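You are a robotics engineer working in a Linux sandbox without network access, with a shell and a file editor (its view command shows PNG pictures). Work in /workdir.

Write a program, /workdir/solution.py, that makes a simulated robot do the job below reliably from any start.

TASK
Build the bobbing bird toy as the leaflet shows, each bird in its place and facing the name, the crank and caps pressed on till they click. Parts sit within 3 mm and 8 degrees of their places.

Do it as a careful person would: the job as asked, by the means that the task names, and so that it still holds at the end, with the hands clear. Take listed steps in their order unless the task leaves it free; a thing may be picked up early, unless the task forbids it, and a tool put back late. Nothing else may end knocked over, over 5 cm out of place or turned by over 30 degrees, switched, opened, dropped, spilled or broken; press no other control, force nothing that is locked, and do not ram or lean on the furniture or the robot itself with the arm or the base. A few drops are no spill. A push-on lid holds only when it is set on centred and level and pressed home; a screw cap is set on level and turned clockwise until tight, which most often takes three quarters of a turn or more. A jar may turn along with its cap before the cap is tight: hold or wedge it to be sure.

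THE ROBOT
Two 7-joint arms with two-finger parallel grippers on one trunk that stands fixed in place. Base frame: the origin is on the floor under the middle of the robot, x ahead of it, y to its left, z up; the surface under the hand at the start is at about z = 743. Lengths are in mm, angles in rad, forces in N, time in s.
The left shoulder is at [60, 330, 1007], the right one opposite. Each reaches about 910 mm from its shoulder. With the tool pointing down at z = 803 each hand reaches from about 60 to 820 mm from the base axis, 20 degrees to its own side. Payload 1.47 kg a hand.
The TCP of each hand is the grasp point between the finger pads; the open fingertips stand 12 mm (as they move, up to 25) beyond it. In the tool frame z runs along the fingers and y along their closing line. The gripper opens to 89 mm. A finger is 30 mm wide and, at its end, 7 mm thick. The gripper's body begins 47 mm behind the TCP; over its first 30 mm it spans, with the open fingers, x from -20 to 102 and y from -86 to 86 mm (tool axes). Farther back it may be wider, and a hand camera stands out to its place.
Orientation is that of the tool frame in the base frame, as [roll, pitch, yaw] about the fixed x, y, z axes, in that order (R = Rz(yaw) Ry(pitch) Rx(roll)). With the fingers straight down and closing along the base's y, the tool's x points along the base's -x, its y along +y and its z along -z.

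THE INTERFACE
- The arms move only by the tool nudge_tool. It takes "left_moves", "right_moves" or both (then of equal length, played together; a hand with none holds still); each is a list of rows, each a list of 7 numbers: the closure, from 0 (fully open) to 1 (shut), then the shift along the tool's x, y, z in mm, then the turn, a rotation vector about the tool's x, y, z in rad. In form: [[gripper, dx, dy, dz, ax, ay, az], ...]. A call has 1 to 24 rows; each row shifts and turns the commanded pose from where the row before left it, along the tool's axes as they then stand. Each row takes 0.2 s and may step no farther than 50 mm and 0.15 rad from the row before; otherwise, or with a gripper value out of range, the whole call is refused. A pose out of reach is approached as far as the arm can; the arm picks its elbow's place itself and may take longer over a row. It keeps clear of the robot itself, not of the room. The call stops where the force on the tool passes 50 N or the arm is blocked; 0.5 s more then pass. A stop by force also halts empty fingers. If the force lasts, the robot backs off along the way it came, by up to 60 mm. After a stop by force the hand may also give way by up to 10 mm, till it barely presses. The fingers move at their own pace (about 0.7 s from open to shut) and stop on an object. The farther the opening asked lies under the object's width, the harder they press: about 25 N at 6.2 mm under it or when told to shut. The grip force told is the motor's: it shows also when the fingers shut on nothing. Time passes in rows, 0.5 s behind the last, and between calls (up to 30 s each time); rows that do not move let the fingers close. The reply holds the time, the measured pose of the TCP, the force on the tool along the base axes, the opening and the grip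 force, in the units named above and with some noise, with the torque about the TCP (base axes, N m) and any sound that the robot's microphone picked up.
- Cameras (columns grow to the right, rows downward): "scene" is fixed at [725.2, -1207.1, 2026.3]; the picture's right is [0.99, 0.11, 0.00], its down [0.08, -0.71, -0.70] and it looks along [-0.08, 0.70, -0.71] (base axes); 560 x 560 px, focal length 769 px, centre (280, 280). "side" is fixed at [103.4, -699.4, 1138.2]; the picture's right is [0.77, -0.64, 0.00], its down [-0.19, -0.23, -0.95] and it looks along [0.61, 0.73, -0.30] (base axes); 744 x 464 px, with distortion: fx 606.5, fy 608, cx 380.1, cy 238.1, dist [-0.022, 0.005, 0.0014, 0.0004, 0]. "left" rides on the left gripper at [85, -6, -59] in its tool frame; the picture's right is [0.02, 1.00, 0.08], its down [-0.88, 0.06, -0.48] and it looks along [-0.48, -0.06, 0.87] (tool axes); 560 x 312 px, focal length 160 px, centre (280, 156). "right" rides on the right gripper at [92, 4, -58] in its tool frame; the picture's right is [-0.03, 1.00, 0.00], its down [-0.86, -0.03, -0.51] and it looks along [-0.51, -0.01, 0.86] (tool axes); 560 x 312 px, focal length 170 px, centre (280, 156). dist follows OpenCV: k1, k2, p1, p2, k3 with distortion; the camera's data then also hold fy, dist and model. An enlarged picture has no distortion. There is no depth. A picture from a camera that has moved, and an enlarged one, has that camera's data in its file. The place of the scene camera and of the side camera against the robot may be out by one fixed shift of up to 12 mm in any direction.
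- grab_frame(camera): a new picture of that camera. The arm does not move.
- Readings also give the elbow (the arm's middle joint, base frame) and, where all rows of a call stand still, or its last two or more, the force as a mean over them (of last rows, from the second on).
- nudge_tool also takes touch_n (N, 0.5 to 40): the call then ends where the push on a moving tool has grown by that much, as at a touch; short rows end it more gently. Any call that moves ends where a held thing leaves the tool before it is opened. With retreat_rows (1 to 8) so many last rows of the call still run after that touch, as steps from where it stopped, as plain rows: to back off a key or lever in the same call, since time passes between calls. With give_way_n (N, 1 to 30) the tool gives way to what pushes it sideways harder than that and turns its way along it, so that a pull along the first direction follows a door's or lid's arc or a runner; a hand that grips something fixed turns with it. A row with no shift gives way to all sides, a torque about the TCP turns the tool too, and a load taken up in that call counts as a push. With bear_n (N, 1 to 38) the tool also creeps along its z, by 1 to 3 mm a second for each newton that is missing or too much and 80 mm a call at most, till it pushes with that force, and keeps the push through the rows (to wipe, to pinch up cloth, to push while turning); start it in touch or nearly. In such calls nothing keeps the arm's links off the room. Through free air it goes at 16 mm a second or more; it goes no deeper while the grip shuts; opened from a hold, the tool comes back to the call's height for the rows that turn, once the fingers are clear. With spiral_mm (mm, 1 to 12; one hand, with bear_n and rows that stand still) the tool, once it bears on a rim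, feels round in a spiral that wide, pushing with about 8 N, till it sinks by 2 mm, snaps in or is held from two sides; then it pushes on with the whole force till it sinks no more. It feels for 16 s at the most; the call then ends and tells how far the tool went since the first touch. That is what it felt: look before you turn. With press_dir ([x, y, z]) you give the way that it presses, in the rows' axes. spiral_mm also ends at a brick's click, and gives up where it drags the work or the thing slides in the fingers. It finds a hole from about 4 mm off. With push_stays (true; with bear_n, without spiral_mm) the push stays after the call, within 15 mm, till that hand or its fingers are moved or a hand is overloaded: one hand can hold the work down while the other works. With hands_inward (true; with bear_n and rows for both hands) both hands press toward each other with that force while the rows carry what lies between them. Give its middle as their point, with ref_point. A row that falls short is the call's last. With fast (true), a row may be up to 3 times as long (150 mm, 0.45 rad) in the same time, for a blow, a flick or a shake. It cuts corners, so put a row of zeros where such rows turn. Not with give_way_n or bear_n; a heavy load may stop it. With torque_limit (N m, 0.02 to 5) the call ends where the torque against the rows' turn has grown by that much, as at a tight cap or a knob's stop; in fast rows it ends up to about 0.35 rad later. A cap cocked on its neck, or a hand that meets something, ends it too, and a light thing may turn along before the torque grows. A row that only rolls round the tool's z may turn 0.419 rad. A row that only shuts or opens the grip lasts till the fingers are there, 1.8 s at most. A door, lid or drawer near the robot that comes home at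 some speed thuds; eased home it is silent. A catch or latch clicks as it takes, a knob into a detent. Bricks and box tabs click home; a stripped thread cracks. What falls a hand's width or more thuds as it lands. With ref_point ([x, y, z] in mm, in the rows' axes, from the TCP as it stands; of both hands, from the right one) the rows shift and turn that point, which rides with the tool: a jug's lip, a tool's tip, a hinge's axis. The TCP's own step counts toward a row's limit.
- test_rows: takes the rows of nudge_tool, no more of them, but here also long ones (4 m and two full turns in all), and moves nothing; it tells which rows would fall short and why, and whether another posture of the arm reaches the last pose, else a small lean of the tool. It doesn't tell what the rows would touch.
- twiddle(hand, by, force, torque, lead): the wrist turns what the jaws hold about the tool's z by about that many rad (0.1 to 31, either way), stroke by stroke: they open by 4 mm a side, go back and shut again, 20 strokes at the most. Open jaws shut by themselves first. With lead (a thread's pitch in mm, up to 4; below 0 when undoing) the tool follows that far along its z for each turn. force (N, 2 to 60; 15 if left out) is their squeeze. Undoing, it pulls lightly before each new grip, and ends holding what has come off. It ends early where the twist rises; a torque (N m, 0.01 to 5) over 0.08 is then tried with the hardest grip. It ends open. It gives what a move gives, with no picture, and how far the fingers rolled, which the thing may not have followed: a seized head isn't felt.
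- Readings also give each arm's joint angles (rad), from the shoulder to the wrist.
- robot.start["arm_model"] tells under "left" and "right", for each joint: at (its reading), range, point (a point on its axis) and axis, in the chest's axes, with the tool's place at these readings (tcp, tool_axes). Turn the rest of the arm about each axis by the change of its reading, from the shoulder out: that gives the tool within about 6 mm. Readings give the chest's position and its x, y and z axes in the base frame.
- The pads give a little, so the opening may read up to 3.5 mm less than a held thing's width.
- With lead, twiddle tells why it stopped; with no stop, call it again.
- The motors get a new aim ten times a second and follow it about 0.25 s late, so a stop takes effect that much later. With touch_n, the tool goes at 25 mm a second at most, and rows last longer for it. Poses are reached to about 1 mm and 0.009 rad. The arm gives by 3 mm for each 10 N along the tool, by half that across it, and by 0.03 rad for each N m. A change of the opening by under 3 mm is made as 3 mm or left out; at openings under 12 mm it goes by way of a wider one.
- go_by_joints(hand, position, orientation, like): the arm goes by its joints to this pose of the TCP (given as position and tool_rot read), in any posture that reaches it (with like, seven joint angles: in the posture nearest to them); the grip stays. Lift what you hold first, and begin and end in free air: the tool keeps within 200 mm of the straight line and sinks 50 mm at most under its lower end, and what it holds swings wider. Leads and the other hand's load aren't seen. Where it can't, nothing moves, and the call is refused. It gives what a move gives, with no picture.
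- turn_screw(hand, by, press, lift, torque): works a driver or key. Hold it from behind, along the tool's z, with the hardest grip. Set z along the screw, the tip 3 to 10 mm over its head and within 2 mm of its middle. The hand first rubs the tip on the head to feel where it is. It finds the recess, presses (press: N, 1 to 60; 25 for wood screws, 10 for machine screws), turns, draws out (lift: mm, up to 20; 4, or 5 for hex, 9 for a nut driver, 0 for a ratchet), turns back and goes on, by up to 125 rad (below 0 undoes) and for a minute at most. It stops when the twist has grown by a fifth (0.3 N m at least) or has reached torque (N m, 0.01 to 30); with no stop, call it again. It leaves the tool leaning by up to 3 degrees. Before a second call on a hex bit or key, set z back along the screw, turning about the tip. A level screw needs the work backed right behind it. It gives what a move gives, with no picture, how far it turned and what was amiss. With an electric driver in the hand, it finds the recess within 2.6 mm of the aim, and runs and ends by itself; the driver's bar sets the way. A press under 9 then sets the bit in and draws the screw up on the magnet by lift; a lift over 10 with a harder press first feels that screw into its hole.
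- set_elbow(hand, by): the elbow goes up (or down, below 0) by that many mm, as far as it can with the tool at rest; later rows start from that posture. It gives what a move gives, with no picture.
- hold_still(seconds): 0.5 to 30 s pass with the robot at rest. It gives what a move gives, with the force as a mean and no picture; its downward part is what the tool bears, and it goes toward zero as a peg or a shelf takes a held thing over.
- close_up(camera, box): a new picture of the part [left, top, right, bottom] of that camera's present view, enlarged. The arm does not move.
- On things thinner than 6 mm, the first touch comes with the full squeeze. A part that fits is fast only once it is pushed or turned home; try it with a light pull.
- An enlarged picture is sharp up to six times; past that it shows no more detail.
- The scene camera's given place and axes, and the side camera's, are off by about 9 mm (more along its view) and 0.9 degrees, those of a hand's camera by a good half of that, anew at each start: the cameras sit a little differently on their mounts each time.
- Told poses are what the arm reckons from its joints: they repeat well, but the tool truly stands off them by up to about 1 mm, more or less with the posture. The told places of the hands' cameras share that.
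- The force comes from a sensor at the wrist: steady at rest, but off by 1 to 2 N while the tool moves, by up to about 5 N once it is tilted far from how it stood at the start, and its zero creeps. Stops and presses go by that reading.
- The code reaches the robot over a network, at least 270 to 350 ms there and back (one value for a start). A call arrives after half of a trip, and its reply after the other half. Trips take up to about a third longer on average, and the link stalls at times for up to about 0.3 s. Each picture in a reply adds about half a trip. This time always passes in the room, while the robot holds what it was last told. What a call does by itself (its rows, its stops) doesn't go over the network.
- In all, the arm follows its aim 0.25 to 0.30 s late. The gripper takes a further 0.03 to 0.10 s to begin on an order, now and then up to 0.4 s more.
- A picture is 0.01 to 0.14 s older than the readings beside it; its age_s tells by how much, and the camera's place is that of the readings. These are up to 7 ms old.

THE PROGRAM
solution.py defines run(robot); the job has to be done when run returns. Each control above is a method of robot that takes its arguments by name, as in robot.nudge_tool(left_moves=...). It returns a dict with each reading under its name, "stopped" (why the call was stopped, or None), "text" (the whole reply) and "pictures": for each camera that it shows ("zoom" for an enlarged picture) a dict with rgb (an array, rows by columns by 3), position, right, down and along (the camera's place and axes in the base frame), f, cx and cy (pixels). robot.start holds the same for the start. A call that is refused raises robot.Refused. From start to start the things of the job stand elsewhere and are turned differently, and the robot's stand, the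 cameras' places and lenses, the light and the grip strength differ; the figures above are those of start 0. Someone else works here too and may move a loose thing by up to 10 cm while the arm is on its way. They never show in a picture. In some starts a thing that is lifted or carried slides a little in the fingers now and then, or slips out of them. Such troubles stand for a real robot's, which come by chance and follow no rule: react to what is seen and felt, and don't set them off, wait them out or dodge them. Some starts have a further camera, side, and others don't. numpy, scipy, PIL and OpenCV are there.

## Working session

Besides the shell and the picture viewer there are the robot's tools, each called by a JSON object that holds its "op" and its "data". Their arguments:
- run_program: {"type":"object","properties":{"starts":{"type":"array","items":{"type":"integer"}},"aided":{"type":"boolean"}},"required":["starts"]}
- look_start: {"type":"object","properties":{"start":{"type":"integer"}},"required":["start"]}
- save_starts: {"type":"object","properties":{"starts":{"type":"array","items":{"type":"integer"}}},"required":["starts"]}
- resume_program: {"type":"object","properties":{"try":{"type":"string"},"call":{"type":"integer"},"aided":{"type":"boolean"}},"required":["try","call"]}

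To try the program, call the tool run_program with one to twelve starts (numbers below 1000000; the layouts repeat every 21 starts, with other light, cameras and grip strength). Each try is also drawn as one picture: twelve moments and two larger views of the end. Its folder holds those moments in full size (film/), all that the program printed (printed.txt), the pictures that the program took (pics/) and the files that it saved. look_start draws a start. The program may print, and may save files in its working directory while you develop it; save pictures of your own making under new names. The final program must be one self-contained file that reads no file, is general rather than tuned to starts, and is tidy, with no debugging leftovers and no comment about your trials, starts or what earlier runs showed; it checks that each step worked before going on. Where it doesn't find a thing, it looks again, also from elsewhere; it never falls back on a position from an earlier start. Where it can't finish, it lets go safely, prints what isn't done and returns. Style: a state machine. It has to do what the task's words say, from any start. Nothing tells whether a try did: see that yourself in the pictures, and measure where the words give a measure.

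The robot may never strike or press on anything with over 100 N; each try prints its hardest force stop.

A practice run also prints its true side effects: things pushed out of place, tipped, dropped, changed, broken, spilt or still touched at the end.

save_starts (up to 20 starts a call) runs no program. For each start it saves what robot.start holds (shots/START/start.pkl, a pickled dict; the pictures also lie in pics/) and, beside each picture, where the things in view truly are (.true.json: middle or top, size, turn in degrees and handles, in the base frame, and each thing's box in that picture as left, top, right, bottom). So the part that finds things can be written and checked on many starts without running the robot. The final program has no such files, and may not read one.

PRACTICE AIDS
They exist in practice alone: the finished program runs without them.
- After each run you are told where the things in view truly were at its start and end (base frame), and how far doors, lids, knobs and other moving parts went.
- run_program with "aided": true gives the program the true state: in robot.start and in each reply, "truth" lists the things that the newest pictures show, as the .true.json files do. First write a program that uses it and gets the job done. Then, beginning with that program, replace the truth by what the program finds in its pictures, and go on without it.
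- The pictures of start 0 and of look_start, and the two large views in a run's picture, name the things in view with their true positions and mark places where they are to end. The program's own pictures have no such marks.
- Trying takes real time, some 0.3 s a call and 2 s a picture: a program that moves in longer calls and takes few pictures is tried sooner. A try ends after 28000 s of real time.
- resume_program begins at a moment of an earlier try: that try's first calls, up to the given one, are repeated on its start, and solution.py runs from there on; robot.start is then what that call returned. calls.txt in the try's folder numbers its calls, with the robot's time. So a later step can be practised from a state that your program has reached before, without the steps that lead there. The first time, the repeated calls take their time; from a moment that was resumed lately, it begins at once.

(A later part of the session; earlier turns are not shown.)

```bash
cd /workdir && cat src/e_arm.py src/f_bench.py
```

```text
# --------------------------------------------------------------------------- arms

UPPER_ARM, UPPER_BEND, FOREARM, FOREARM_BEND = 297.7, 0.1773, 351.2, 0.2225
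WRIST_OFFSET, TOOL_LENGTH, WIDEST_GAP = 76.0, 247.0, 88.9
JOINT_GIVE = np.array([0.3, 0.7, 1.7, 1.3, 0.3, 0.6, 3.0]) / 1e6  # rad for each N mm


def solve_joints(shoulder, tool):
    """Joint angles (elbow up, signs of the right arm) for tool poses, and how awkward each is.

    The strain is 0 well inside the arm's range and above 1 where the pose should not be asked for.
    """
    axis, x_axis = tool[..., :3, 2], tool[..., :3, 0]
    flange = tool[..., :3, 3] - TOOL_LENGTH * axis - shoulder
    hinge = unit(np.cross(Z, flange))
    for _ in range(8):
        out = unit(np.cross(axis, hinge))
        wrist = flange - WRIST_OFFSET * out
        span = np.clip(norm(wrist), 100, UPPER_ARM + FOREARM - 0.1)
        slope = angle_between(Z, wrist)
        lean = slope - np.arccos((UPPER_ARM ** 2 + span ** 2 - FOREARM ** 2) / (2 * UPPER_ARM * span)) - UPPER_BEND
        dip = slope + np.arccos((FOREARM ** 2 + span ** 2 - UPPER_ARM ** 2) / (2 * FOREARM * span)) + FOREARM_BEND
        ahead = unit(wrist * [1, 1, 0])
        side = np.cross(Z, ahead)
        forearm = np.sin(dip)[..., None] * ahead + np.cos(dip)[..., None] * Z
        bend = np.cross(forearm, axis)
        sign = np.where(dot(bend, side) < 0, -1, 1)
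        hinge, last_hinge = unit(bend) * sign[..., None], hinge
    swivel = np.arctan2(dot(np.cross(side, hinge), forearm), dot(side, hinge))
    nod = sign * angle_between(forearm, axis)
    roll = np.arctan2(dot(np.cross(out, x_axis), axis), dot(out, x_axis))
    joints = np.stack([np.arctan2(ahead[..., 1], ahead[..., 0]), lean, 0 * lean, dip - lean, swivel, nod, roll], -1)
    strain = np.max([0 * lean, (norm(wrist) - 590) / 48, (300 - norm(wrist[..., :2])) / 100, (0.6 - abs(nod)) / 0.35,
                     (abs(swivel) - 1.1) / 0.35, (abs(roll) - 2.7) / 0.32, (-nod - 1.2) / 0.3,
                     norm(hinge - last_hinge) / 0.01], axis=0)
    return joints, strain


def arm_places(shoulder, joints):
    """The tool's pose at some joint angles, and balls (middle, radius) that enclose the arm."""
    upper = shift(*shoulder) @ turn(Z * joints[0]) @ turn(Y * joints[1]) @ turn(Z * joints[2]) @ shift(52.5, 0, 293)
    fore = upper @ turn(Y * joints[3]) @ shift(-77.5, 0, 342.5) @ turn(Z * joints[4])
    tool = fore @ turn(Y * joints[5]) @ shift(-WRIST_OFFSET, 0, TOOL_LENGTH) @ turn(Z * (joints[6] + np.pi))
    balls = [(*upper[:3, 3], 100), (*fore[:3, 3], 75)]
    balls += [(*apply(fore, (0, 0, -back)), 70) for back in (70, 140, 210, 280)]
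    balls += [(*apply(tool, (0, 0, -back)), 55) for back in (120, 165, 210, 255)]
    balls += [(*apply(tool, middle), 45) for middle in ((0, 0, -5), (0, 50, -60), (0, -50, -60), (85, 0, -75))]
    return tool, np.array(balls)


def fingertip(gap):
    """How far the fingertips stand beyond the TCP at an opening."""
    return np.sqrt(55.0 ** 2 - (gap / 2 - 9) ** 2) - 29.9


def hand_bulk(gap, mount):
    """The gripper at an opening, with its camera, in the tool's axes."""
    tip, half, solids = fingertip(gap), gap / 2, []
    for side in (-1, 1):
        for width, ys, zs in ((16, (0, 7), (-42, 0)), (13, (5, 12), (-42, -11)), (16, (1, 20), (-56, -38))):
            solids.append(box((-width, width), side * (half + np.array(ys)), tip + np.array(zs)))
        links = [(half + 4, tip - 46), (half + 20, tip - 42), (half + 34, tip - 56), (64 + half / 2, -50 - half / 4),
                 (64 + half / 2, -64 - half / 4), (50, -100), (15, -80)]
        solids.append(Solid([(x, side * y, z) for x in (-16, 16) for y, z in links]))
    solids.append(Solid([(a * x, b * y, z) for a in (-1, 1) for b in (-1, 1)
                         for x, y, z in ((20, 55, -36), (38, 52, -125), (38, 40, -150))]))
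    solids += [box((-64, -30), (-22, 22), (-140, -78)), lathe([(55, -150), (55, -200)], None, sides=8)]
    camera = box((-15, 15), (-15, 15), (-28, 4)).moved(mount)
    root = box((25, 40), (-8, 8), (-135, -112))
    solids += [camera, Solid(np.vstack([root.corners, (camera.corners + 2 * camera.centre) / 3]))]
    return Bulk(solids)


def straight_way(start, goal, count):
    """Evenly spaced poses that lead from one pose to another."""
    change = inv(start) @ goal
    return [start @ shift(*change[:3, 3] * share) @ turn(rotvec(change) * share)
            for share in np.arange(1, count + 1) / count]


def play(ways, **options):
    """One call that takes one hand, or both, through poses: a row for each."""
    moves = {}
    for arm, way in ways.items():
        changes = inv(np.array([arm.aim, *way[:-1]])) @ way
        rows = np.c_[np.full(len(way), arm.closure), changes[:, :3, 3], rotvec(changes)]
        moves[arm.side + "_moves"] = rows.tolist()
    reply = next(iter(ways)).robot.nudge_tool(**moves, **options)
    for arm, way in ways.items():
        arm.note(reply)
        if arm.stopped:
            passed = [pose for pair in zip([arm.aim, *way], way) for pose in straight_way(*pair, 30)]
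            arm.aim = min(passed, key=lambda pose: np.sum(((pose - arm.pose) * [50, 50, 50, 1]) ** 2))
        else:
            arm.aim = way[-1]
        if norm(arm.force) < 4 and norm((arm.aim - arm.pose)[:3, 3]) > 6:
            LOG("AIM LOST", (arm.aim - arm.pose)[:3, 3])
            arm.aim = arm.pose


class Trouble(Exception):
    """A step did not go as it should."""


class Arm:
    """One arm, with its gripper and its camera. pose is where the tool is, aim where it is told to be."""

    def __init__(self, robot, side):
        start = robot.start
        self.robot, self.side, self.sign = robot, side, 1 if side == "left" else -1
        self.mirror = np.array([-self.sign, 1] * 3 + [-self.sign])
        self.shoulder = np.add(start["chest position"], start["arm_model"][side]["point"][0])
        self.lens = Picture(start["pictures"][side], camera_pose(start["pictures"][side]))
        self.closure, self.load, self.mat_tint, self.clicks = 0.0, None, 0.0, 0
        self.note(start)
        self.aim = self.pose
        self.told_mount = inv(self.pose) @ self.lens.pose
        self.set_mount(self.told_mount)

    def set_mount(self, mount):
        self.mount, self.hands = mount, {}

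    def hand(self, gap):
        """The gripper's bulk at an opening, and points all over it."""
        gap = int(np.clip(round(gap), 0, WIDEST_GAP))
        if gap not in self.hands:
            bulk = hand_bulk(gap, self.mount)
            points = [solid.corners for solid in bulk.solids]
            points += [np.array(solid.edge_samples(8))[:, :3] for solid in bulk.solids]
            points += [solid.skin_samples(14)[0] for solid in bulk.solids]
            points = np.vstack(points)
            self.hands[gap] = bulk, points[bulk.distance(points) > -0.5]
        return self.hands[gap]

    def note(self, reply):
        self.pose = shift(*reply[self.side + "_position"])
        self.pose[:3, :3] = Rotation.from_euler("xyz", reply[self.side + "_tool_rot"]).as_matrix()
        self.joints = np.array(reply[self.side + "_joint angles"]) * self.mirror
        self.force, self.gap = np.array(reply[self.side + "_ft_force"]), reply[self.side + "_finger_gap"]
        self.stopped = reply["stopped"]
        self.clicks += any(sound in str(reply.get("heard")) for sound in ("snap", "click"))
        if self.load:
            self.load.pose = self.pose @ self.load.in_hand

    def strain(self, poses):
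        return solve_joints(self.shoulder, poses)[1]

    def raised(self, pose, level):
        """A pose lifted to at least some height, and drawn toward the shoulder if it is then too far."""
        pose = shift(0, 0, max(level - pose[2, 3], 0)) @ pose
        inward = unit((self.shoulder - pose[:3, 3]) * [1, 1, 0])
        choices = np.array([shift(*inward * step) @ pose for step in range(0, 150, 5)])
        return choices[np.argmin(np.maximum(self.strain(choices), 1))]

    def pushing(self, pose, point, force):
        """The aim that keeps the tool in a pose although the arm gives as it pushes on a point."""
        tool, contact = arm_places(self.shoulder, self.joints)[0], apply(inv(pose), point)
        levers = [apply(arm_places(self.shoulder, self.joints + step)[0], contact) - apply(tool, contact)
                  for step in np.eye(7) / 1e4]
        bent = arm_places(self.shoulder, self.joints + JOINT_GIVE * 1e4 * (levers @ force))[0]
        give = 0.15 * (force + pose[:3, 2] * (pose[:3, 2] @ force))
        twist = 3e-5 * np.cross(point - pose[:3, 3], force)
        return nudged(pose @ inv(tool) @ bent, [*give, *twist], (0, 0, 0))

    def glide(self, *goals, pace=30.0, **options):
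        """Moves in straight lines through some poses, by so many mm a row."""
        way = []
        for start, goal in zip((self.aim, *goals), goals):
            change = inv(start) @ goal
            way += straight_way(start, goal, int(max(norm(change[:3, 3]) / pace, norm(rotvec(change)) / 0.1)) + 1)
        for first in range(0, len(way), 24):
            play({self: way[first:first + 24]}, **options)
            if self.stopped:
                break

    def move_to(self, *goals, **options):
        """Glides through free air."""
        self.glide(*goals, **options)
        if self.stopped:
            raise Trouble("the %s hand was stopped: %s" % (self.side, self.stopped))

    def settle_at(self, goal, point, way):
        """Goes to a pose and trims it till a point that rides with the tool is true across a way."""
        aim = goal
        for allowed in (0.45, 0.55, 0.7, np.inf):
            self.move_to(aim, pace=10)
            error = point - apply(self.pose @ inv(goal), point)
            error -= way * (way @ error)
            LOG("settle", error, 1000 * rotvec(goal @ inv(self.pose)))
            if norm(error) < allowed:
                break
            aim = shift(*0.8 * error) @ aim

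    def swing_to(self, goal, splits=2):
        """Goes by the joints; a swing that is refused as too wide is made in halves."""
        joints = solve_joints(self.shoulder, goal)[0]
        angles = Rotation.from_matrix(goal[:3, :3]).as_euler("xyz")
        try:
            self.note(self.robot.go_by_joints(hand=self.side, position=goal[:3, 3].tolist(),
                                              orientation=angles.tolist(), like=(joints * self.mirror).tolist()))
            self.aim = self.pose if self.stopped else goal
        except self.robot.Refused as refusal:
            if not splits:
                raise Trouble("the %s arm: %s" % (self.side, refusal)) from refusal
            self.swing_to(arm_places(self.shoulder, (self.joints + joints) / 2)[0], splits - 1)
            self.swing_to(goal, splits - 1)
        if self.stopped:
            raise Trouble("the %s hand was stopped: %s" % (self.side, self.stopped))

    def set_gap(self, gap):
        self.closure = float(np.clip(1 - gap / WIDEST_GAP, 0, 1))
        play({self: [self.aim] * 2})

    def look(self, points, detail=0.0):
        """A picture of the part of the view that holds some points, with at least so many pixels a mm."""
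        lens, camera = self.lens, self.pose @ self.mount
        local = apply(inv(camera), points)
        pixels = lens.centre + 0.5 + lens.f * local[:, :2] / np.maximum(local[:, 2:], 20)
        low, high = np.clip([pixels.min(0), pixels.max(0)], 0, lens.size)
        zoom = np.clip(detail * np.median(local[:, 2]) / lens.f, 1, 6)
        tiles = np.maximum(np.ceil((high - low) * zoom / lens.size - 0.1), 1).astype(int)
        tile = lens.size / np.clip(np.min(tiles * lens.size / np.maximum(high - low, 1)), tiles.max(), 6)
        corner = np.clip((low + high - tiles * tile) / 2, 0, np.maximum(lens.size - tiles * tile, 0))
        shots = []
        for row, column in np.ndindex(tiles[1], tiles[0]):
            left_top = corner + tile * (column, row)
            box_ = np.minimum([left_top, left_top + tile], lens.size).ravel().tolist()
            shots.append(self.robot.close_up(camera=self.side, box=box_)["pictures"]["zoom"])
        rows = [np.hstack([shot["rgb"] for shot in shots[k:k + tiles[0]]]) for k in range(0, len(shots), tiles[0])]
        tool = camera_pose(shots[0]) @ inv(self.told_mount)
        return Picture({**shots[0], "rgb": np.vstack(rows)}, tool @ self.mount,
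                       [(self.hand(self.gap)[0], tool)], self.mat_tint)


# --------------------------------------------------------------------------- the bench

WORK_PLACE = np.array([640.0, 0.0, 752.0])  # before the robot, a board's thickness above the table
HARDEST_PRESS = 41.0


class Terrain:
    """A height map, by the millimetre, of all that a hand has to stay above."""

    ORIGIN, SIZE = np.array([100, -850]), np.array([1000, 1700])

    def __init__(self, heights, bodies):
        self.heights, self.grown = np.float32(heights + np.zeros(self.SIZE, np.float32)), {}
        for bulk, pose in bodies:
            for solid in bulk.solids:
                corners, planes = apply(pose, solid.corners)[:, :2] - self.ORIGIN, solid.planes @ inv(pose)
                low, high = np.clip([corners.min(0), corners.max(0) + 1], 0, self.SIZE).astype(int)
                x, y = np.ogrid[low[0]:high[0], low[1]:high[1]]
                top, bottom = 1e6, -1e6
                for a, b, c, d in planes:
                    level = -(a * (x + self.ORIGIN[0]) + b * (y + self.ORIGIN[1]) + d) / (c + 1e-9)
                    top, bottom = (np.minimum(top, level), bottom) if c > -1e-9 else (top, np.maximum(bottom, level))
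                self.heights[x, y] = np.maximum(self.heights[x, y], np.where(top >= bottom, top, 0))

    def height(self, points, margin=0):
        """The greatest height within a margin (mm) round each point."""
        if margin not in self.grown:
            disc = cv2.getStructuringElement(cv2.MORPH_ELLIPSE, (2 * margin + 1, 2 * margin + 1))
            self.grown[margin] = cv2.dilate(self.heights, disc)
        cells = np.clip((points[..., :2] + (0.5 - self.ORIGIN)).astype(int), 0, self.SIZE - 1)
        return self.grown[margin][cells[..., 0], cells[..., 1]]

    def room(self, points, margin):
        """How far the lowest of some points stays above it."""
        return (points[..., 2] - self.height(points, margin)).min(-1)


def surroundings(scale):
    """The room that is left to the leaflet behind the board and to whatever stands beside it."""
    depth, width = BOARD_HALF * scale
    leaflet = [(depth + x, y, z) for y in (-260, 290) for x, z in ((12, -20), (12, 0), (155, 270), (300, 270))]
    return Bulk([Solid(leaflet), lathe([(100, -20), (100, 25), (80, 55)], None, -76, -450, 12),
                 box((-250, 400), (-900, -530), (-20, 300)), box((-900, 400), (555, 1000), (-20, 1500)),
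                 box((depth + 170, 600), (-900, 900), (-20, 1500))])


def ball_points(centre, radius):
    return centre + radius * unit([p for p in itertools.product((-1, 0, 1), repeat=3) if any(p)])


class Bench:
    """Both arms and what is known of the things before them; moves the hands about safely."""

    def __init__(self, robot):
        self.arms = [Arm(robot, "left"), Arm(robot, "right")]
        self.chance = np.random.default_rng(0)
        self.parts = []
        self.set_board(shift(*WORK_PLACE), 1.0, unknown_height=115)

    def set_board(self, pose, scale, unknown_height=0.0):
        """Notes where the board lies; until the parts are found, anything up to some height may be on it."""
        self.board, self.scale, self.fixtures = pose, scale, fixtures_shape(scale)
        slab = Bulk([box(*np.outer(BOARD_HALF * scale, (-1, 1)), (-20, 0))])
        self.floor = Terrain(pose[2, 3] - BOARD_THICKNESS * scale, [(slab, pose)])
        self.ground = Terrain(self.floor.heights + unknown_height, [(surroundings(scale), pose)])

    def other(self, arm):
        return self.arms[1 - self.arms.index(arm)]

    def bodies(self, but=()):
        """The shapes and poses of the board's fixtures and of the parts whose places are known."""
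        parts = [part for part in self.parts if part.pose is not None and part not in but]
        return [(self.fixtures, self.board)] + [(part.shape, part.pose) for part in parts]

    def terrain(self, but=()):
        return Terrain(self.ground.heights, self.bodies([*but, *(arm.load for arm in self.arms)]))

    def elbow_room(self, arm, joints, other_joints):
        """The least distance between the two arms."""
        mine, theirs = arm_places(arm.shoulder, joints)[1], arm_places(self.other(arm).shoulder, other_joints)[1]
        return np.min(norm(mine[:, None, :3] - theirs[:, :3]) - mine[:, 3:] - theirs[:, 3])

    def travel(self, arm, goal, make_room=True):
        """Takes a hand to a pose: up as far as needed, across by the joints, and down."""
        terrain, other, points = self.terrain(), self.other(arm), arm.hand(arm.gap)[1]
        if arm.load:
            points = np.vstack([points, apply(arm.load.in_hand, arm.load.shape.skin)])
        for level in np.arange(min(arm.pose[2, 3], goal[2, 3]), self.board[2, 3] + 480, 20):
            start, end = arm.raised(arm.pose, level), arm.raised(goal, level)
            now, first, last = solve_joints(arm.shoulder, np.array([arm.pose, start, end]))[0]
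            way = np.linspace(arm.joints + wrap(first - now), last, 25)
            tools = np.array([arm_places(arm.shoulder, joints)[0] for joints in way])
            if terrain.room(apply(tools, points), 12).min() > 12:
                break
        else:
            raise Trouble("no free way for the %s hand" % arm.side)
        crowded = min(self.elbow_room(arm, joints, other.joints) for joints in way[::2]) < 10
        if crowded and make_room:
            self.rest(other)
        if start[2, 3] > arm.pose[2, 3] + 1:
            arm.move_to(start)
        arm.swing_to(end)
        if end[2, 3] > goal[2, 3] + 1:
            arm.move_to(goal, pace=10, touch_n=10)

    def resting_pose(self, arm):
        """Out of the other hand's way, with the camera toward the board."""
        place = (430, self.board[1, 3] / 2 + 320 * arm.sign, self.board[2, 3] + 300)
        return frames(place, unit((-0.7, 0.7 * arm.sign, 0)), -Z) @ turn(-0.3 * Y)

    def rest(self, arm):
        if norm(arm.pose[:3, 3] - self.resting_pose(arm)[:3, 3]) > 20:
            self.travel(arm, self.resting_pose(arm), make_room=False)

    def viewpoints(self, arm, points, distance, count, tries=2500):
        """Some tool poses from which the camera sees the points past the fingers, each from another side."""
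        axis = unit(np.c_[self.chance.uniform(-0.5, 0.5, (tries, 2)), -np.ones(tries)])
        tools = frames(0.0, unit(np.cross(axis, self.chance.normal(size=(tries, 3)))), axis)
        top, bottom = -np.arctan(arm.lens.centre[1] / arm.lens.f), 0.2
        aims = self.chance.normal((0, (top + bottom) / 2), (0.2, 0.08), (tries, 2))
        aims = apply(arm.mount, distance * unit(np.c_[np.tan(aims), np.ones(tries)]))
        tools[:, :3, 3] = points.mean(0) - np.einsum("nij,nj->ni", tools[:, :3, :3], aims)
        tools = tools[arm.strain(tools) < 0.8]
        tools = tools[self.terrain().room(apply(tools, arm.hand(arm.gap)[1][::4]), 12) > 30]
        if not len(tools):
            raise Trouble("the %s hand finds no place to look from" % arm.side)
        cameras = tools @ arm.mount
        local, rays = apply(inv(cameras), points), unit(points - cameras[:, None, :3, 3])
        rise = np.arctan2(local[..., 1], local[..., 2])
        worth = (rise > top) * (rise < bottom) * np.clip(-3 * rays[..., 2] - 1.3, 0.01, 1)
        novelty, chosen = np.full(worth.shape, 2.0), []
        for _ in range(count):
            k = np.argmax(np.sum(worth * novelty, axis=1) * (1 + 0.1 * rays[..., 2].mean(1)))
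            apart = norm(rays - rays[k]) + norm(tools[:, None, :3, 2] - tools[k, :3, 2])
            novelty = np.minimum(novelty, apart + 2 * (1 - worth[k]))
            chosen.append(k)
        rolls = solve_joints(arm.shoulder, tools[chosen])[0][:, 6]
        return tools[chosen][np.argsort(rolls * np.sign(rolls.mean() - arm.joints[6]))]

    def look(self, arm, points, detail=0.0):
        picture, other = arm.look(points, detail), self.other(arm)
        picture.screens.append((other.hand(other.gap)[0], other.pose))
        return picture

    def look_at(self, arm, shape, pose, margin=12):
        return self.look(arm, np.vstack([apply(pose, shape.corners) + step for step in ball_points(0, margin)]))

    def look_round(self, centre, radius, count, detail=1.6):
        """Pictures of a place from several sides, by the nearer of the empty hands."""
        arm = min(self.arms, key=lambda arm: (bool(arm.load), norm(centre - arm.shoulder)))
        points, pictures = ball_points(centre, radius), []
        self.rest(self.other(arm))
        arm.set_gap(WIDEST_GAP)
        for pose in self.viewpoints(arm, points, 110 + 1.4 * radius, count):
            self.travel(arm, pose)
            pictures.append(self.look(arm, points, detail))
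        return pictures


def press_home(pushes, travel):
    """Pushes harder step by step till something clicks, and eases off again.

    Each push is an arm, a point and a way. The first one presses, and may go so many mm; a second holds against it.
    """
    anchors, (presser, _, inward) = {arm: arm.pose for arm, _, _ in pushes}, pushes[0]
    clicks, sideways = presser.clicks, np.zeros(3)
    for force in range(8, 70, 5):
        play({arm: straight_way(arm.aim, arm.pushing(anchors[arm], point, force * way + sideways), 3)
              for arm, point, way in pushes})
        gone = sum((arm.pose - anchors[arm])[:3, 3] @ way for arm, _, way in pushes)
        felt = -presser.force @ inward
        LOG("press", force, felt, gone, *[(arm.pose - anchors[arm])[:3, 3] for arm in anchors])
        if presser.clicks > clicks or presser.stopped or felt > HARDEST_PRESS or gone > travel:
            break
        if len(pushes) == 1:
            sideways += 0.6 * (presser.force + felt * inward)
    play({arm: straight_way(arm.aim, arm.pose, 5) for arm in anchors})
```

```bash
cd /workdir && cat src/g_sight.py src/h_plan.py
```

```text
# --------------------------------------------------------------------------- finding things

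SURE, LIKELY = 0.72, 0.58  # likeness at which a sighting is trusted at once, and when nothing better shows


def stretch(factor):
    return np.diag([factor, factor, factor, 1.0])


def find_board(pictures, height):
    """The board's pose and scale: its mat is the dark oblong with bright table all round."""
    step, shape, best = 5, mat_shape(1.0), (-np.inf,)
    inner, outer = (tuple(((2 * BOARD_HALF[::-1] * share + extra) // step).astype(int) | 1)
                    for share, extra in ((0.98, 0), (0.98, 70)))
    for heading in headings(np.eye(4), np.arange(-30, 31, 3)):
        points = apply(shift(640, 0, height) @ heading, grid((-400, 400), (-750, 750), step))
        brightness, views = np.zeros((2, len(points)))
        for picture in pictures:
            seen, red = picture.shows(points), sample(picture.rgb, picture.project(points))[:, 0]
            brightness += seen * np.clip(red / np.percentile(red[seen], 75) - 0.72, -0.2, 0.2)
            views += seen
        chart = (brightness / np.maximum(views, 1)).reshape(800 // step + 1, -1)
        within, around = (cv2.boxFilter(chart, -1, size, normalize=False, borderType=cv2.BORDER_CONSTANT).ravel()
                          for size in (inner, outer))
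        contrast = around - 1.4 * within
        if contrast.max() > best[0]:
            best = (contrast.max(), shift(*points[contrast.argmax()]) @ heading)
    pose = best[1]

    def place(x, picture):
        return shift(*x[:3]) @ pose @ turn(Z * x[3]) @ stretch(0.98 + x[4])

    x, found = fit_edges(pictures, shape, place, [30, 30, 3, 0.1, 0.03], (25, 15, 8, 5), slack=4)
    return place([*x[:4], 0.02], None), 0.98 + x[4], found.max()


def fit_pose(pictures, shape, pose, doubts, reaches, screens=()):
    """The pose near a given one that lies on the pictures' edges; doubts are for its shift and its turn."""
    def place(x, _=None):
        return nudged(pose, x, shape.centre)

    slack = 0.6 if len(pictures) > 1 else 0.01
    return place(fit_edges(pictures, shape, place, doubts, reaches, screens, slack)[0])


def free_doubts(shape):
    return [10, 10, 10] + [10 / shape.radius] * 3


def level_doubts(shape):
    return [10, 10, 0.01, 1e-5, 1e-5, 10 / shape.radius]


def calibrate(pictures, hands, frame, scale):
    """Finds how the cameras truly sit on the hands, from pictures of the frame from many sides and ranges.

    hands tells for each picture which of the two took it. Returns a correction of each camera's pose,
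    the frame's pose, the kit's scale, and the share of the frame's outline found in each picture.
    """
    shape, sighted = frame_shape(scale), []
    poses = headings(shift(*-frame[:3, 3]) @ frame, np.add.outer((0, 180), range(-6, 7, 3)).ravel())
    for picture in pictures:
        ray = unit(picture.eye - apply(frame, shape.centre))
        spots = np.vstack([frame[:3, 3] + grid((-27, 27), (-27, 27), 3) + ray * depth for depth in range(-32, 33, 8)])
        scores = match_edges(picture, shape, poses, spots, 3)
        pose = shift(*spots[scores.max(0).argmax()]) @ poses[scores.max(1).argmax()]
        sighted.append(fit_pose([picture], shape, pose, free_doubts(shape), (4, 2, 1)))
    sighted = np.array(sighted)
    turns = np.arctan2(sighted[:, :3, 0] @ frame[:3, 1], sighted[:, :3, 0] @ frame[:3, 0])
    frame = frame @ turn(Z * (np.median(wrap(2 * turns)) / 2 + np.pi * (np.cos(turns).sum() < 0)))

    def correction(x, hand):
        return shift(*x[5 + 6 * hand:8 + 6 * hand]) @ turn(x[8 + 6 * hand:11 + 6 * hand])

    def standing(x):
        return frame @ shift(*x[:3]) @ turn(Z * x[3])

    def place(x, picture):
        camera = picture.pose @ correction(x, hands[pictures.index(picture)])
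        return picture.pose @ inv(camera) @ standing(x) @ stretch(1 + x[4])

    def misses(x):
        apart = [(picture.project(apply(place(x, picture), shape.corners))
                  - picture.project(apply(pose, shape.corners))) / picture.pixels_per_mm(pose[:3, 3])
                 for picture, pose in zip(pictures, sighted)]
        return np.r_[np.ravel(apart), x / doubts]

    doubts = np.array([30, 30, 30, 0.1, 0.05] + ([8] * 3 + [0.012] * 3) * 2)
    rough = least_squares(misses, 0 * doubts, x_scale=doubts, loss="soft_l1", f_scale=0.5, max_nfev=40).x
    fine, found = fit_edges(pictures, shape, lambda x, picture: place(rough + x, picture), doubts, (2, 1, 0.7))
    x = rough + fine
    return [correction(x, hand) for hand in (0, 1)], standing(x), scale * (1 + x[4]), found


def outline_found(pictures, shape, pose, screens=()):
    """The share of a posed shape's outline that the pictures have; of several, each may be aimed a little amiss."""
    found = whole = 0.0
    for picture in pictures:
        zoom = picture.pixels_per_mm(apply(pose, shape.centre))
        spread, amiss = max(zoom, 1.6), 0.005 * picture.f * (len(pictures) > 1)
        outline = Outline(picture, shape, pose, screens).find_edges(2 * spread + amiss)
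        shifts = grid((-1, 1), (-1, 1), 0.25)[:, :2]
        belief = outline.misses(amiss * shifts @ outline.across.T, spread)[1]
        found += np.max(np.minimum(belief / 0.4, 1) @ outline.weights * (1 - 0.08 * dot(shifts, shifts))) / zoom
        whole += outline.weights.sum() / zoom
    return found / max(whole, shape.radius)


def skin_in_view(picture, shape, pose, screens):
    """Which of a posed shape's skin points face the camera, and which of them the picture shows."""
    eye = apply(inv(pose), picture.eye)
    facing = dot(shape.normals, unit(eye - shape.skin)) > 0.3
    facing[facing] = ~shape.hides(shape.skin[facing], eye, -0.2)
    seen = facing.copy()
    seen[facing] = picture.shows(apply(pose, shape.skin[facing]), screens)
    return facing, seen


def exposure(picture, shape, pose, screens):
    """The share of a posed shape that is in a picture's view."""
    facing, seen = skin_in_view(picture, shape, pose, screens)
    return seen.sum() / max(facing.sum(), 1)


def likeness(pictures, shape, pose, screens=()):
    """How well (0 to 1) the pictures show the shape in a pose, by its outline and by its paints."""
    skin, tints = apply(pose, shape.skin), np.array([TINTS[paint] for paint in shape.paints])
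    painted = whole = 0.0
    for picture in pictures:
        seen = skin_in_view(picture, shape, pose, screens)[1]
        painted += picture.painted(skin[seen], tints[seen]).sum()
        whole += seen.sum()
    return outline_found(pictures, shape, pose, screens) * min(0.4 + painted / max(whole, 1), 1)


def fit_in_fingers(picture, tool, shape, in_hand, screens):
    """How a part sits in the fingers, between which it may have slid and turned, and how much of it is found."""
    def fit(start, doubts):
        def place(x, _=None):
            return tool @ shift(*x[:3]) @ turn(x[3:], (0, 0, 15)) @ start

        x = fit_edges([picture], shape, place, doubts, (3, 1.5, 0.8, 0.5), screens, 0.01)[0]
        return inv(tool) @ place(x), outline_found([picture], shape, place(x), screens), norm(x * [1, 1, 1, 20, 20, 20])

    best = fit(in_hand, [0.5, 0.3, 0.5, 0.02, 0.03, 0.02])
    if best[1] < 0.7 or best[2] > 1.2:
        poses = np.array([tool @ turn(Y * angle, (0, 0, 15)) @ in_hand for angle in np.radians(range(-45, 46, 3))])
        slides = grid((-14, 14), (-8, 20), 1)[:, [0, 2, 1]] @ tool[:3, :3].T
        scores = match_edges(picture, shape, shift(*-tool[:3, 3]) @ poses, tool[:3, 3] + slides, 1)
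        starts = [inv(tool) @ shift(*slides[scores[k].argmax()]) @ poses[k] for k in np.argsort(-scores.max(1))[:4]]
        fits = [fit(start, [5, 0.5, 5, 0.04, 0.3, 0.04]) for start in [best[0], *starts]]
        best = max(fits, key=lambda found: found[1] + 0.05 * (found is fits[0]))
    return best[:2]


def right_way_round(pictures, part, pose, screens):
    """Some parts look much the same end for end; one small feature tells which way they point."""
    shape = part.shape
    if part.kind == "camshaft":
        other, feature = turn(np.pi * np.array([np.cos(CAM_PHASES[1]), np.sin(CAM_PHASES[1]), 0])), shape.solids[1:2]
    elif part.kind == "frame":
        other, feature = turn(np.pi * Z), [solid for solid in shape.solids if solid.paint == "pale"]
    elif part.kind == "deck":
        return max((pose, pose @ turn(np.pi * Z)), key=lambda way: likeness(pictures, shape, way, screens))
    else:
        return pose
    rest = Bulk([solid for solid in shape.solids if solid not in feature])
    feature = Shape(feature, step=1.0)
    return max((pose, pose @ other), key=lambda way: likeness(pictures, feature, way, [*screens, (rest, way)]))


def bedded(shape, pose, terrain):
    """A level pose lifted and tipped as uneven ground under the shape asks."""
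    skin, middle = apply(pose, shape.skin), apply(pose, shape.centre)
    lift = np.maximum(terrain.height(skin) - skin[:, 2], terrain.height(skin).min() - skin[:, 2].min() - 5)
    levers = np.c_[np.ones(len(skin)), (skin - middle)[:, :2]]
    rise, along_x, along_y = linprog([1, 0, 0], -levers, -lift, bounds=[(None, None), (-0.4, 0.4), (-0.4, 0.4)]).x
    return nudged(pose, [0, 0, rise, along_y, -along_x, 0], shape.centre)


def sightings(pictures, part, spots, screens, terrain, count):
    """Pairs of likeness and pose, the best first, for where a part may lie on one of some spots."""
    shape, found = part.shape, []
    reach = 4 if shape.radius > 60 else 2
    spots = spots[np.all(spots[:, :2] // 2 % (reach // 2) == 0, axis=1)]
    for rank, underside in enumerate(part.undersides):
        poses = part.lying(underside)
        middles = spots + np.minimum(apply(poses[0], shape.centre), 12 if part.kind == "frame" else 40)
        probes = middles + np.outer((0, 16) if part.kind == "bird" else 0, Z)[:, None]
        votes, views = np.zeros((2, len(spots)))
        for picture in pictures:
            seen = picture.shows(middles, screens)
            votes += seen * picture.painted(probes, TINTS[part.paint]).max(0)
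            views += seen
        for _, rough in search(pictures, shape, poses, spots[votes > 0.45 * views], reach, screens, count + 1):
            near = [picture for picture in pictures if picture.shows(apply(rough, shape.corners)).mean() > 0.5]
            reaches = (1.5 * reach, reach, 2, 1)
            level = fit_pose(near, shape, rough, level_doubts(shape), reaches, screens)
            found.append((likeness(near, shape, level, screens) - 0.02 * bool(rank), level))
            for start in [level] + [bedded(shape, rough, terrain)] * (reach > 2):
                pose = fit_pose(near, shape, start, free_doubts(shape), reaches, screens)
                found.append((likeness(near, shape, pose, screens) - 0.02 * bool(rank) - 0.04, pose))
    return sorted(found, key=lambda sighting: -sighting[0])


def find_toy(pictures, frame, members, height):
    """Where the frame has gone, with the parts that are built into it; its old pose if it isn't seen."""
    toy = Shape([solid.moved(inv(frame.pose) @ part.pose) for part in [frame, *members]
                 for solid in part.shape.solids], step=3.0)
    spots = grid((-130, 130), (-130, 130), 5, height) + frame.pose[:3, 3] * [1, 1, 0]
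    for _, rough in search(pictures, toy, headings(np.eye(4), range(0, 360, 5)), spots, 4, count=4):
        pose = fit_pose(pictures, toy, rough, level_doubts(toy), (6, 4, 2, 1))
        pose = pose if len(members) > 1 else right_way_round(pictures, frame, pose, [])
        LOG("toy", likeness(pictures, toy, pose), pose[:3, 3])
        if likeness(pictures, toy, pose) > LIKELY:
            return pose
    return frame.pose


def read_bird_order(picture, sheet):
    """The birds' paints from the far end to the crank, as the leaflet's view from above has them.

    sheet is the leaflet's pose, with x up the page and y to its left. Also tells how sure (0 to 1) that is.
    """
    middles, best = apply(sheet, grid((10, 110), (-230, 230), 2)), (0, None)
    for pitch in (25, 28, 31):
        columns = [middles[:, None] + [sheet[:3, :3] @ (up, -k * pitch / 2, 0) for up in (-6, 0, 6)]
                   for k in range(-3, 4)]
        light = [sample(picture.rgb, picture.project(column)).mean((1, 2)) for column in columns]
        deck = np.mean([picture.painted(column, TINTS["dark"]) for column in columns[::2]], axis=(0, 2))
        deck *= picture.shows(columns[0][:, 1]) & picture.shows(columns[-1][:, 1])
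        birds = [{"red": picture.painted(columns[k], TINTS["red"]).mean(1),
                  "green": picture.painted(columns[k], TINTS["green"]).mean(1),
                  "pale": np.clip(2 * light[k] / (np.max(light[::2], axis=0) + 0.01) - 2, 0, 1)} for k in (1, 3, 5)]
        for order in itertools.permutations(BIRD_NAMES):
            sureness = np.max(deck * np.prod([bird[paint] for bird, paint in zip(birds, order)], axis=0))
            best = max(best, (sureness, order), key=lambda reading: reading[0])
    return best


# --------------------------------------------------------------------------- planning holds

HOVER = 70.0  # how high over a part the hand takes its last look
PLAY = 10.0   # how much wider than a part the fingers open
BRACE_GAP = 30.0

Hold = namedtuple("Hold", "cost part arm tool width set_down")


class Step:
    """One part's place in the toy: its pose on the frame, the way and the depth it goes in, and what takes it."""

    def __init__(self, name, frame, place, depth, host=None):
        self.name, self.frame, self.place, self.depth, self.host = name, frame, place, depth, host
        self.way, self.standoff = (-X, 8) if name == "crank" else (-Z, 20)
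        self.slack = [2, 2, 0.3] + ([0.05] * 3 if name == "rod" or "bird" in name else [0.002, 0.002, 0.05])
        self.part, self.loose = None, name in ("crank", "cap")

    @property
    def seat(self):
        return self.frame.pose @ self.place

    @property
    def inward(self):
        return self.frame.pose[:3, :3] @ self.way

    def before(self, pose, by):
        """A seated pose drawn back till the part is so many mm before the mouth."""
        return shift(*-self.inward * (self.depth + by)) @ pose

    def holds(self, part):
        """Whether a part sits in this place."""
        if part.name != self.name or part.pose is None:
            return False
        off = inv(nearest_twin(part, self.seat, part.pose)) @ part.pose
        mark = part.shape.centre * (part.kind != "bird")
        spin = angle_between(off[:3, 2], Z) if part.kind in ("camshaft", "crank", "cap") else norm(rotvec(off))
        return norm(apply(off, mark) - mark) < 3 and spin < np.radians(8)


def building_steps(frame, bird_order, scale):
    """The leaflet's steps, in their order."""
    def step(name, place, depth, host=None):
        lie = frames(0.0, Y, X) if name in ("camshaft", "crank") else np.eye(4)
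        return Step(name, frame, shift(*np.multiply(place, scale)) @ lie, depth * scale, host)

    deck_top = DECK_Z + DECK_HEIGHT
    shaft = step("camshaft", (0, 0, SHAFT_Z), POST_TOP - SHAFT_Z + SHAFT_RADIUS)
    crank = step("crank", (SHOULDER, 0, SHAFT_Z), STUB_END - SHOULDER)
    deck = step("deck", (0, 0, DECK_Z), PIN_TOP - DECK_Z)
    caps = [step("cap", (x, PIN_Y, CAP_Z), PIN_TOP - CAP_Z) for x in (-PIN_X, PIN_X)]
    rods, birds = [], []
    for x, phase, paint in zip((-CAM_PITCH, 0, CAM_PITCH), CAM_PHASES, bird_order):
        foot = ROD_Z + CAM_THROW * np.sin(phase)
        rods.append(step("rod", (x, 0, foot), deck_top - foot, deck))
        birds.append(step(BIRD_NAMES[paint], (x, 0, foot + ROD_LENGTH - SOCKET_DEPTH), SOCKET_DEPTH, rods[-1]))
    return [shaft, crank, deck, *caps, *rods, *birds]


def nearest_twin(part, pose, like):
    """Of the poses in which a part looks just as in a given one, that which is turned most like another."""
    twins = pose @ part.twins
    return twins[np.argmin(norm(rotvec(inv(like) @ twins)))]


def ways_to_hold(part, scale):
    """Tool poses in the part's axes, with the widths held and what each way costs.

    A line is a middle, a closing direction, a width and a cost. A pad place tells where on the pads that
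    middle comes: how far from their centre line, how far from their tips, and the cost.
    """
    round_about = spins(Z, 24)[:, :3, 0]
    corners = [(side * 11, 4, 0.5) for side in (-1, 1)]
    if part.kind == "camshaft":
        middle = CAM_THROW * np.array([np.cos(CAM_PHASES[1]), np.sin(CAM_PHASES[1]), 0])
        lines, pads = [(middle, line, 2 * CAM_RADIUS, 0) for line in round_about], [(0, 10, 0), (0, 6, 0.2)]
    elif part.kind == "crank":
        lines = [(Z * CRANK_THICKNESS / 2, line, 2 * CRANK_RADIUS, 0) for line in round_about]
        pads = [(10, 10, 0), (-10, 10, 0), (0, 4, 0.5), *corners]
    elif part.kind == "deck":
        lines = [((x, 0, DECK_HEIGHT / 2), line, 2 * DECK_HALF[1], abs(x) / 50) for x in (-30, 0, 30) for line in (Y, -Y)]
        lines += [((0, y, DECK_HEIGHT / 2), line, DECK_HEIGHT, 1) for y in (-18, 18) for line in (Z, -Z)]
        pads = [(0, 5.5, 0), (0, 2, 0.2), *corners]
    elif part.kind == "cap":
        lines, pads = [(Z * 7.5, X, 2 * CAP_RADIUS, 0)], [(0, 5, 0), (6, 3, 0.25), (-6, 3, 0.25), *corners]
    elif part.kind == "rod":
        lines = [(Z * (ROD_LENGTH - 9), X, 2 * ROD_HALF, 0)]
        pads = [(0, 10, 0), (0, 3, 0.4), (12.5, 2.3, 0.6), (-12.5, 2.3, 0.6)]
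    else:
        lines = [((0, -1, 27.5), side * np.array([np.cos(roll), 0, np.sin(roll)]), 2 * BIRD_HALF + 8 * roll ** 2,
                  2 * abs(roll)) for roll in np.radians(range(-30, 31, 10)) for side in (-1, 1)]
        lines += [((0, 2.3, 39.4), line, 72.8, 2.5) for line in (Y, -Y)]
        pads = [(0, 10, 0), (0, 5, 0.3), *corners]
    tools, widths, costs = [], [], []
    for (middle, line, width, line_cost), (across, deep, pad_cost) in itertools.product(lines, pads):
        axes = spins(line, 36)[:, :3, :3] @ unit(np.cross(line, Z if abs(line[2]) < 0.9 else X))
        poses = frames(np.multiply(middle, scale), np.cross(line, axes), axes)
        tools += list(poses @ shift(-across, 0, deep - fingertip(width * scale)))
        widths += [width * scale] * len(axes)
        costs += [line_cost + pad_cost] * len(axes)
    return np.array(tools), np.array(widths), np.array(costs)


def backed_off(tools, by):
    """Tool poses moved as nearly upward as goes with the pads staying in their planes."""
    tools, line = tools.copy(), tools[..., :3, 1]
    tools[..., :3, 3] += by * unit(Z - line * line[..., 2:])
    return tools


def hovering(tools):
    return shift(0, 0, HOVER - 25) @ backed_off(tools, 25)


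def awkwardness(arm, tools, widths, terrain, lenient=False):
    """What it costs to close or open the fingers at each of some tool poses; infinite where it can't be done."""
    most_strain, least = (1.15, 0) if lenient else (1.0, 2)
    costs = np.full(tools.shape[:-2], np.inf)
    upright = (tools[..., 2, 2] < -0.42 + 0.08 * lenient) & (abs(tools[..., 2, 1]) < 0.58 + 0.08 * lenient)
    tools, widths = tools[upright], np.broadcast_to(widths, upright.shape)[upright].round()
    strain = np.maximum(arm.strain(tools), arm.strain(hovering(tools)))
    cost = np.where(strain < most_strain, strain ** 2 + angle_between(tools[:, :3, 2], -Z) + abs(tools[:, 2, 1]), np.inf)
    for width in np.unique(widths):
        shut, wide = arm.hand(width)[1], arm.hand(width + PLAY)[1]
        for points, margin, lift, price in ((wide[::12], least, 0, np.inf), (shut, least, 0, np.inf),
                                            (wide, least, 0, np.inf), (wide[::3], least, 25, np.inf), (wide, 5, 0, 0.4)):
            left = np.flatnonzero((widths == width) & np.isfinite(cost))
            for batch in np.array_split(left, len(left) // 500 + 1):
                cost[batch[terrain.room(apply(backed_off(tools[batch], lift), points), margin) < 1]] += price
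    costs[upright] = cost
    return costs


def free_spots(bench, part):
    """Roomy places on the board, away from the frame's ends: one handy for each arm and one for both."""
    frame = bench.parts[0]
    work_room = Bulk([box((-170, 170), (-55, 55), (0, 50))])
    heights = Terrain(bench.terrain([part]).heights, [(work_room, frame.pose)]).heights
    spots = apply(bench.board, grid((-120, 80), (-300, 300), 10))
    bare = np.uint8(abs(heights - bench.board[2, 3]) < 1)
    room = Terrain(cv2.distanceTransform(bare, cv2.DIST_L2, 5), []).height(spots)
    reaches = [norm(spots - arm.shoulder) for arm in bench.arms]
    return spots[list({np.argmax(10 * np.minimum(room, part.shape.radius + 25) - np.maximum(reach, 620) + room / 10)
                       for reach in (*reaches, np.max(reaches, axis=0))})]


def resting_poses(bench, part):
    """Poses in which a part may be put down: upright, or on the side that is now below."""
    below = np.argmax([np.max(-(part.pose @ part.twins)[:, 2, :3] @ side) for side in part.undersides])
    poses = np.concatenate([part.lying(part.undersides[k]) for k in {0, below}])
    return np.concatenate([shift(*spot) @ poses[::len(poses) // 49 + 1] for spot in free_spots(bench, part)])


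class Holds:
    """The ways to hold a part for a step, and what each costs by arm, twin and grasp."""

    def __init__(self, bench, part, step, ignoring=()):
        self.bench, self.part, self.step, self.terrain = bench, part, step, bench.terrain([part, *ignoring])
        grasps, widths, costs = ways_to_hold(part, bench.scale)
        shape = part.shape
        local = apply(inv(grasps), np.vstack([shape.skin[::len(shape.skin) // 150 + 1], shape.corners[::3]]))
        for width in np.unique(widths):
            for batch in np.array_split(np.flatnonzero(widths == width), 20):
                costs[batch[bench.arms[0].hand(width + PLAY)[0].distance(local[batch]).min(1) < 3]] = np.inf
        self.grasps, self.widths, self.costs = (values[np.isfinite(costs)] for values in (grasps, widths, costs))
        self.taking, self.seating = self.prices(part.pose), self.prices(step.seat).min(1, keepdims=True)
        if part.kind == "crank":
            outside, (bracer, _, _, brace) = step.before(step.seat, step.standoff), plan_brace(bench, self.terrain)
            self.seating = np.maximum(self.seating, self.prices(outside))
            self.seating[bench.arms.index(bracer)] = np.inf
            if brace is None or self.terrain.room(apply(outside, shape.skin), 4) < 2:
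                self.seating[:] = np.inf

    def prices(self, pose, which=slice(None)):
        tools = (pose @ self.part.twins)[:, None] @ self.grasps[which]
        return np.array([awkwardness(arm, tools, self.widths[which], self.terrain) + self.costs[which] / 2
                         for arm in self.bench.arms])

    def cheapest(self, totals, set_down=None):
        hand, twin, k = np.unravel_index(totals.argmin(), totals.shape)
        tool = self.part.pose @ self.part.twins[twin] @ self.grasps[k]
        return Hold(totals.min(), self.part, self.bench.arms[hand], tool, self.widths[k], set_down)

    def possible(self):
        return np.isfinite(self.taking.min() + self.seating.min())

    def best(self):
        """The best hold that takes the part to its seat or, where no single one does that well, to a better place."""
        direct = self.cheapest(self.taking + self.seating)
        return direct if direct.cost < 4 else min(direct, self.aside(direct.cost), key=lambda hold: hold.cost)

    def aside(self, limit=np.inf):
        """The best hold that puts the part down where it is good to take anew."""
        part, best = self.part, self.cheapest(self.taking + np.inf)
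        first, last = (np.argsort(values.min((0, 1)))[:120] for values in (self.taking, self.seating))
        for pose in self.step.seat @ spins(Z, 24) if part.kind == "camshaft" else resting_poses(self.bench, part):
            totals = np.full(self.taking.shape, np.inf)
            totals[..., first] = self.taking[..., first] + self.prices(pose, first).min(1, keepdims=True) + 2
            if totals.min() < min(best.cost, limit):
                onward = np.min(self.prices(pose, last) + self.seating[..., last])
                hold = self.cheapest(totals + min(onward, 20 + 5 * self.bench.chance.random()), pose)
                best = min(best, hold, key=lambda hold: hold.cost)
        return best


def poking_pose(arm, point, way, gap, terrain):
    """A tool pose that has the fingertips on a point, to push or to bear along a way; None if there is no room."""
    tip, choices = fingertip(gap), []
    if way[2] < -0.9:
        for heading, lean in itertools.product(spins(Z, 24), np.radians([0, -10, 10, -20, 20, -30, 30])):
            pose = frames(point, heading[:3, 0], -Z) @ turn(Y * lean, (0, 0, 8))
            choices.append((pose @ shift(0, 0, -tip), 2 * abs(lean)))
    else:
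        leans, rolls = np.radians([12, 20, 30]), np.radians([0, -10, 10, -20, 20])
        for side, lean, roll in itertools.product((-1, 1), leans, rolls):
            pose = frames(point, -side * unit(way * [1, 1, 0]), -Z) @ turn(X * roll) @ turn(-Y * side * lean)
            choices.append((pose @ shift(side * 15, 0, 2 - tip), 0.3 * (side < 0)))
    tools, costs = map(np.array, zip(*choices))
    costs = costs + np.max([awkwardness(arm, shift(*-way * back) @ tools, gap, terrain) for back in (8, 14)], axis=0)
    return tools[costs.argmin()] if np.isfinite(costs.min()) else None


def plan_brace(bench, terrain):
    """The arm, point, way and tool pose that hold the far post against a push on the crank."""
    frame = bench.parts[0].pose
    point, way = apply(frame, np.array([-POST_OUTER, 0, SHAFT_Z]) * bench.scale), frame[:3, 0]
    arm = min(bench.arms, key=lambda arm: arm.shoulder @ way)
    return arm, point, way, poking_pose(arm, point, way, BRACE_GAP, terrain)
```

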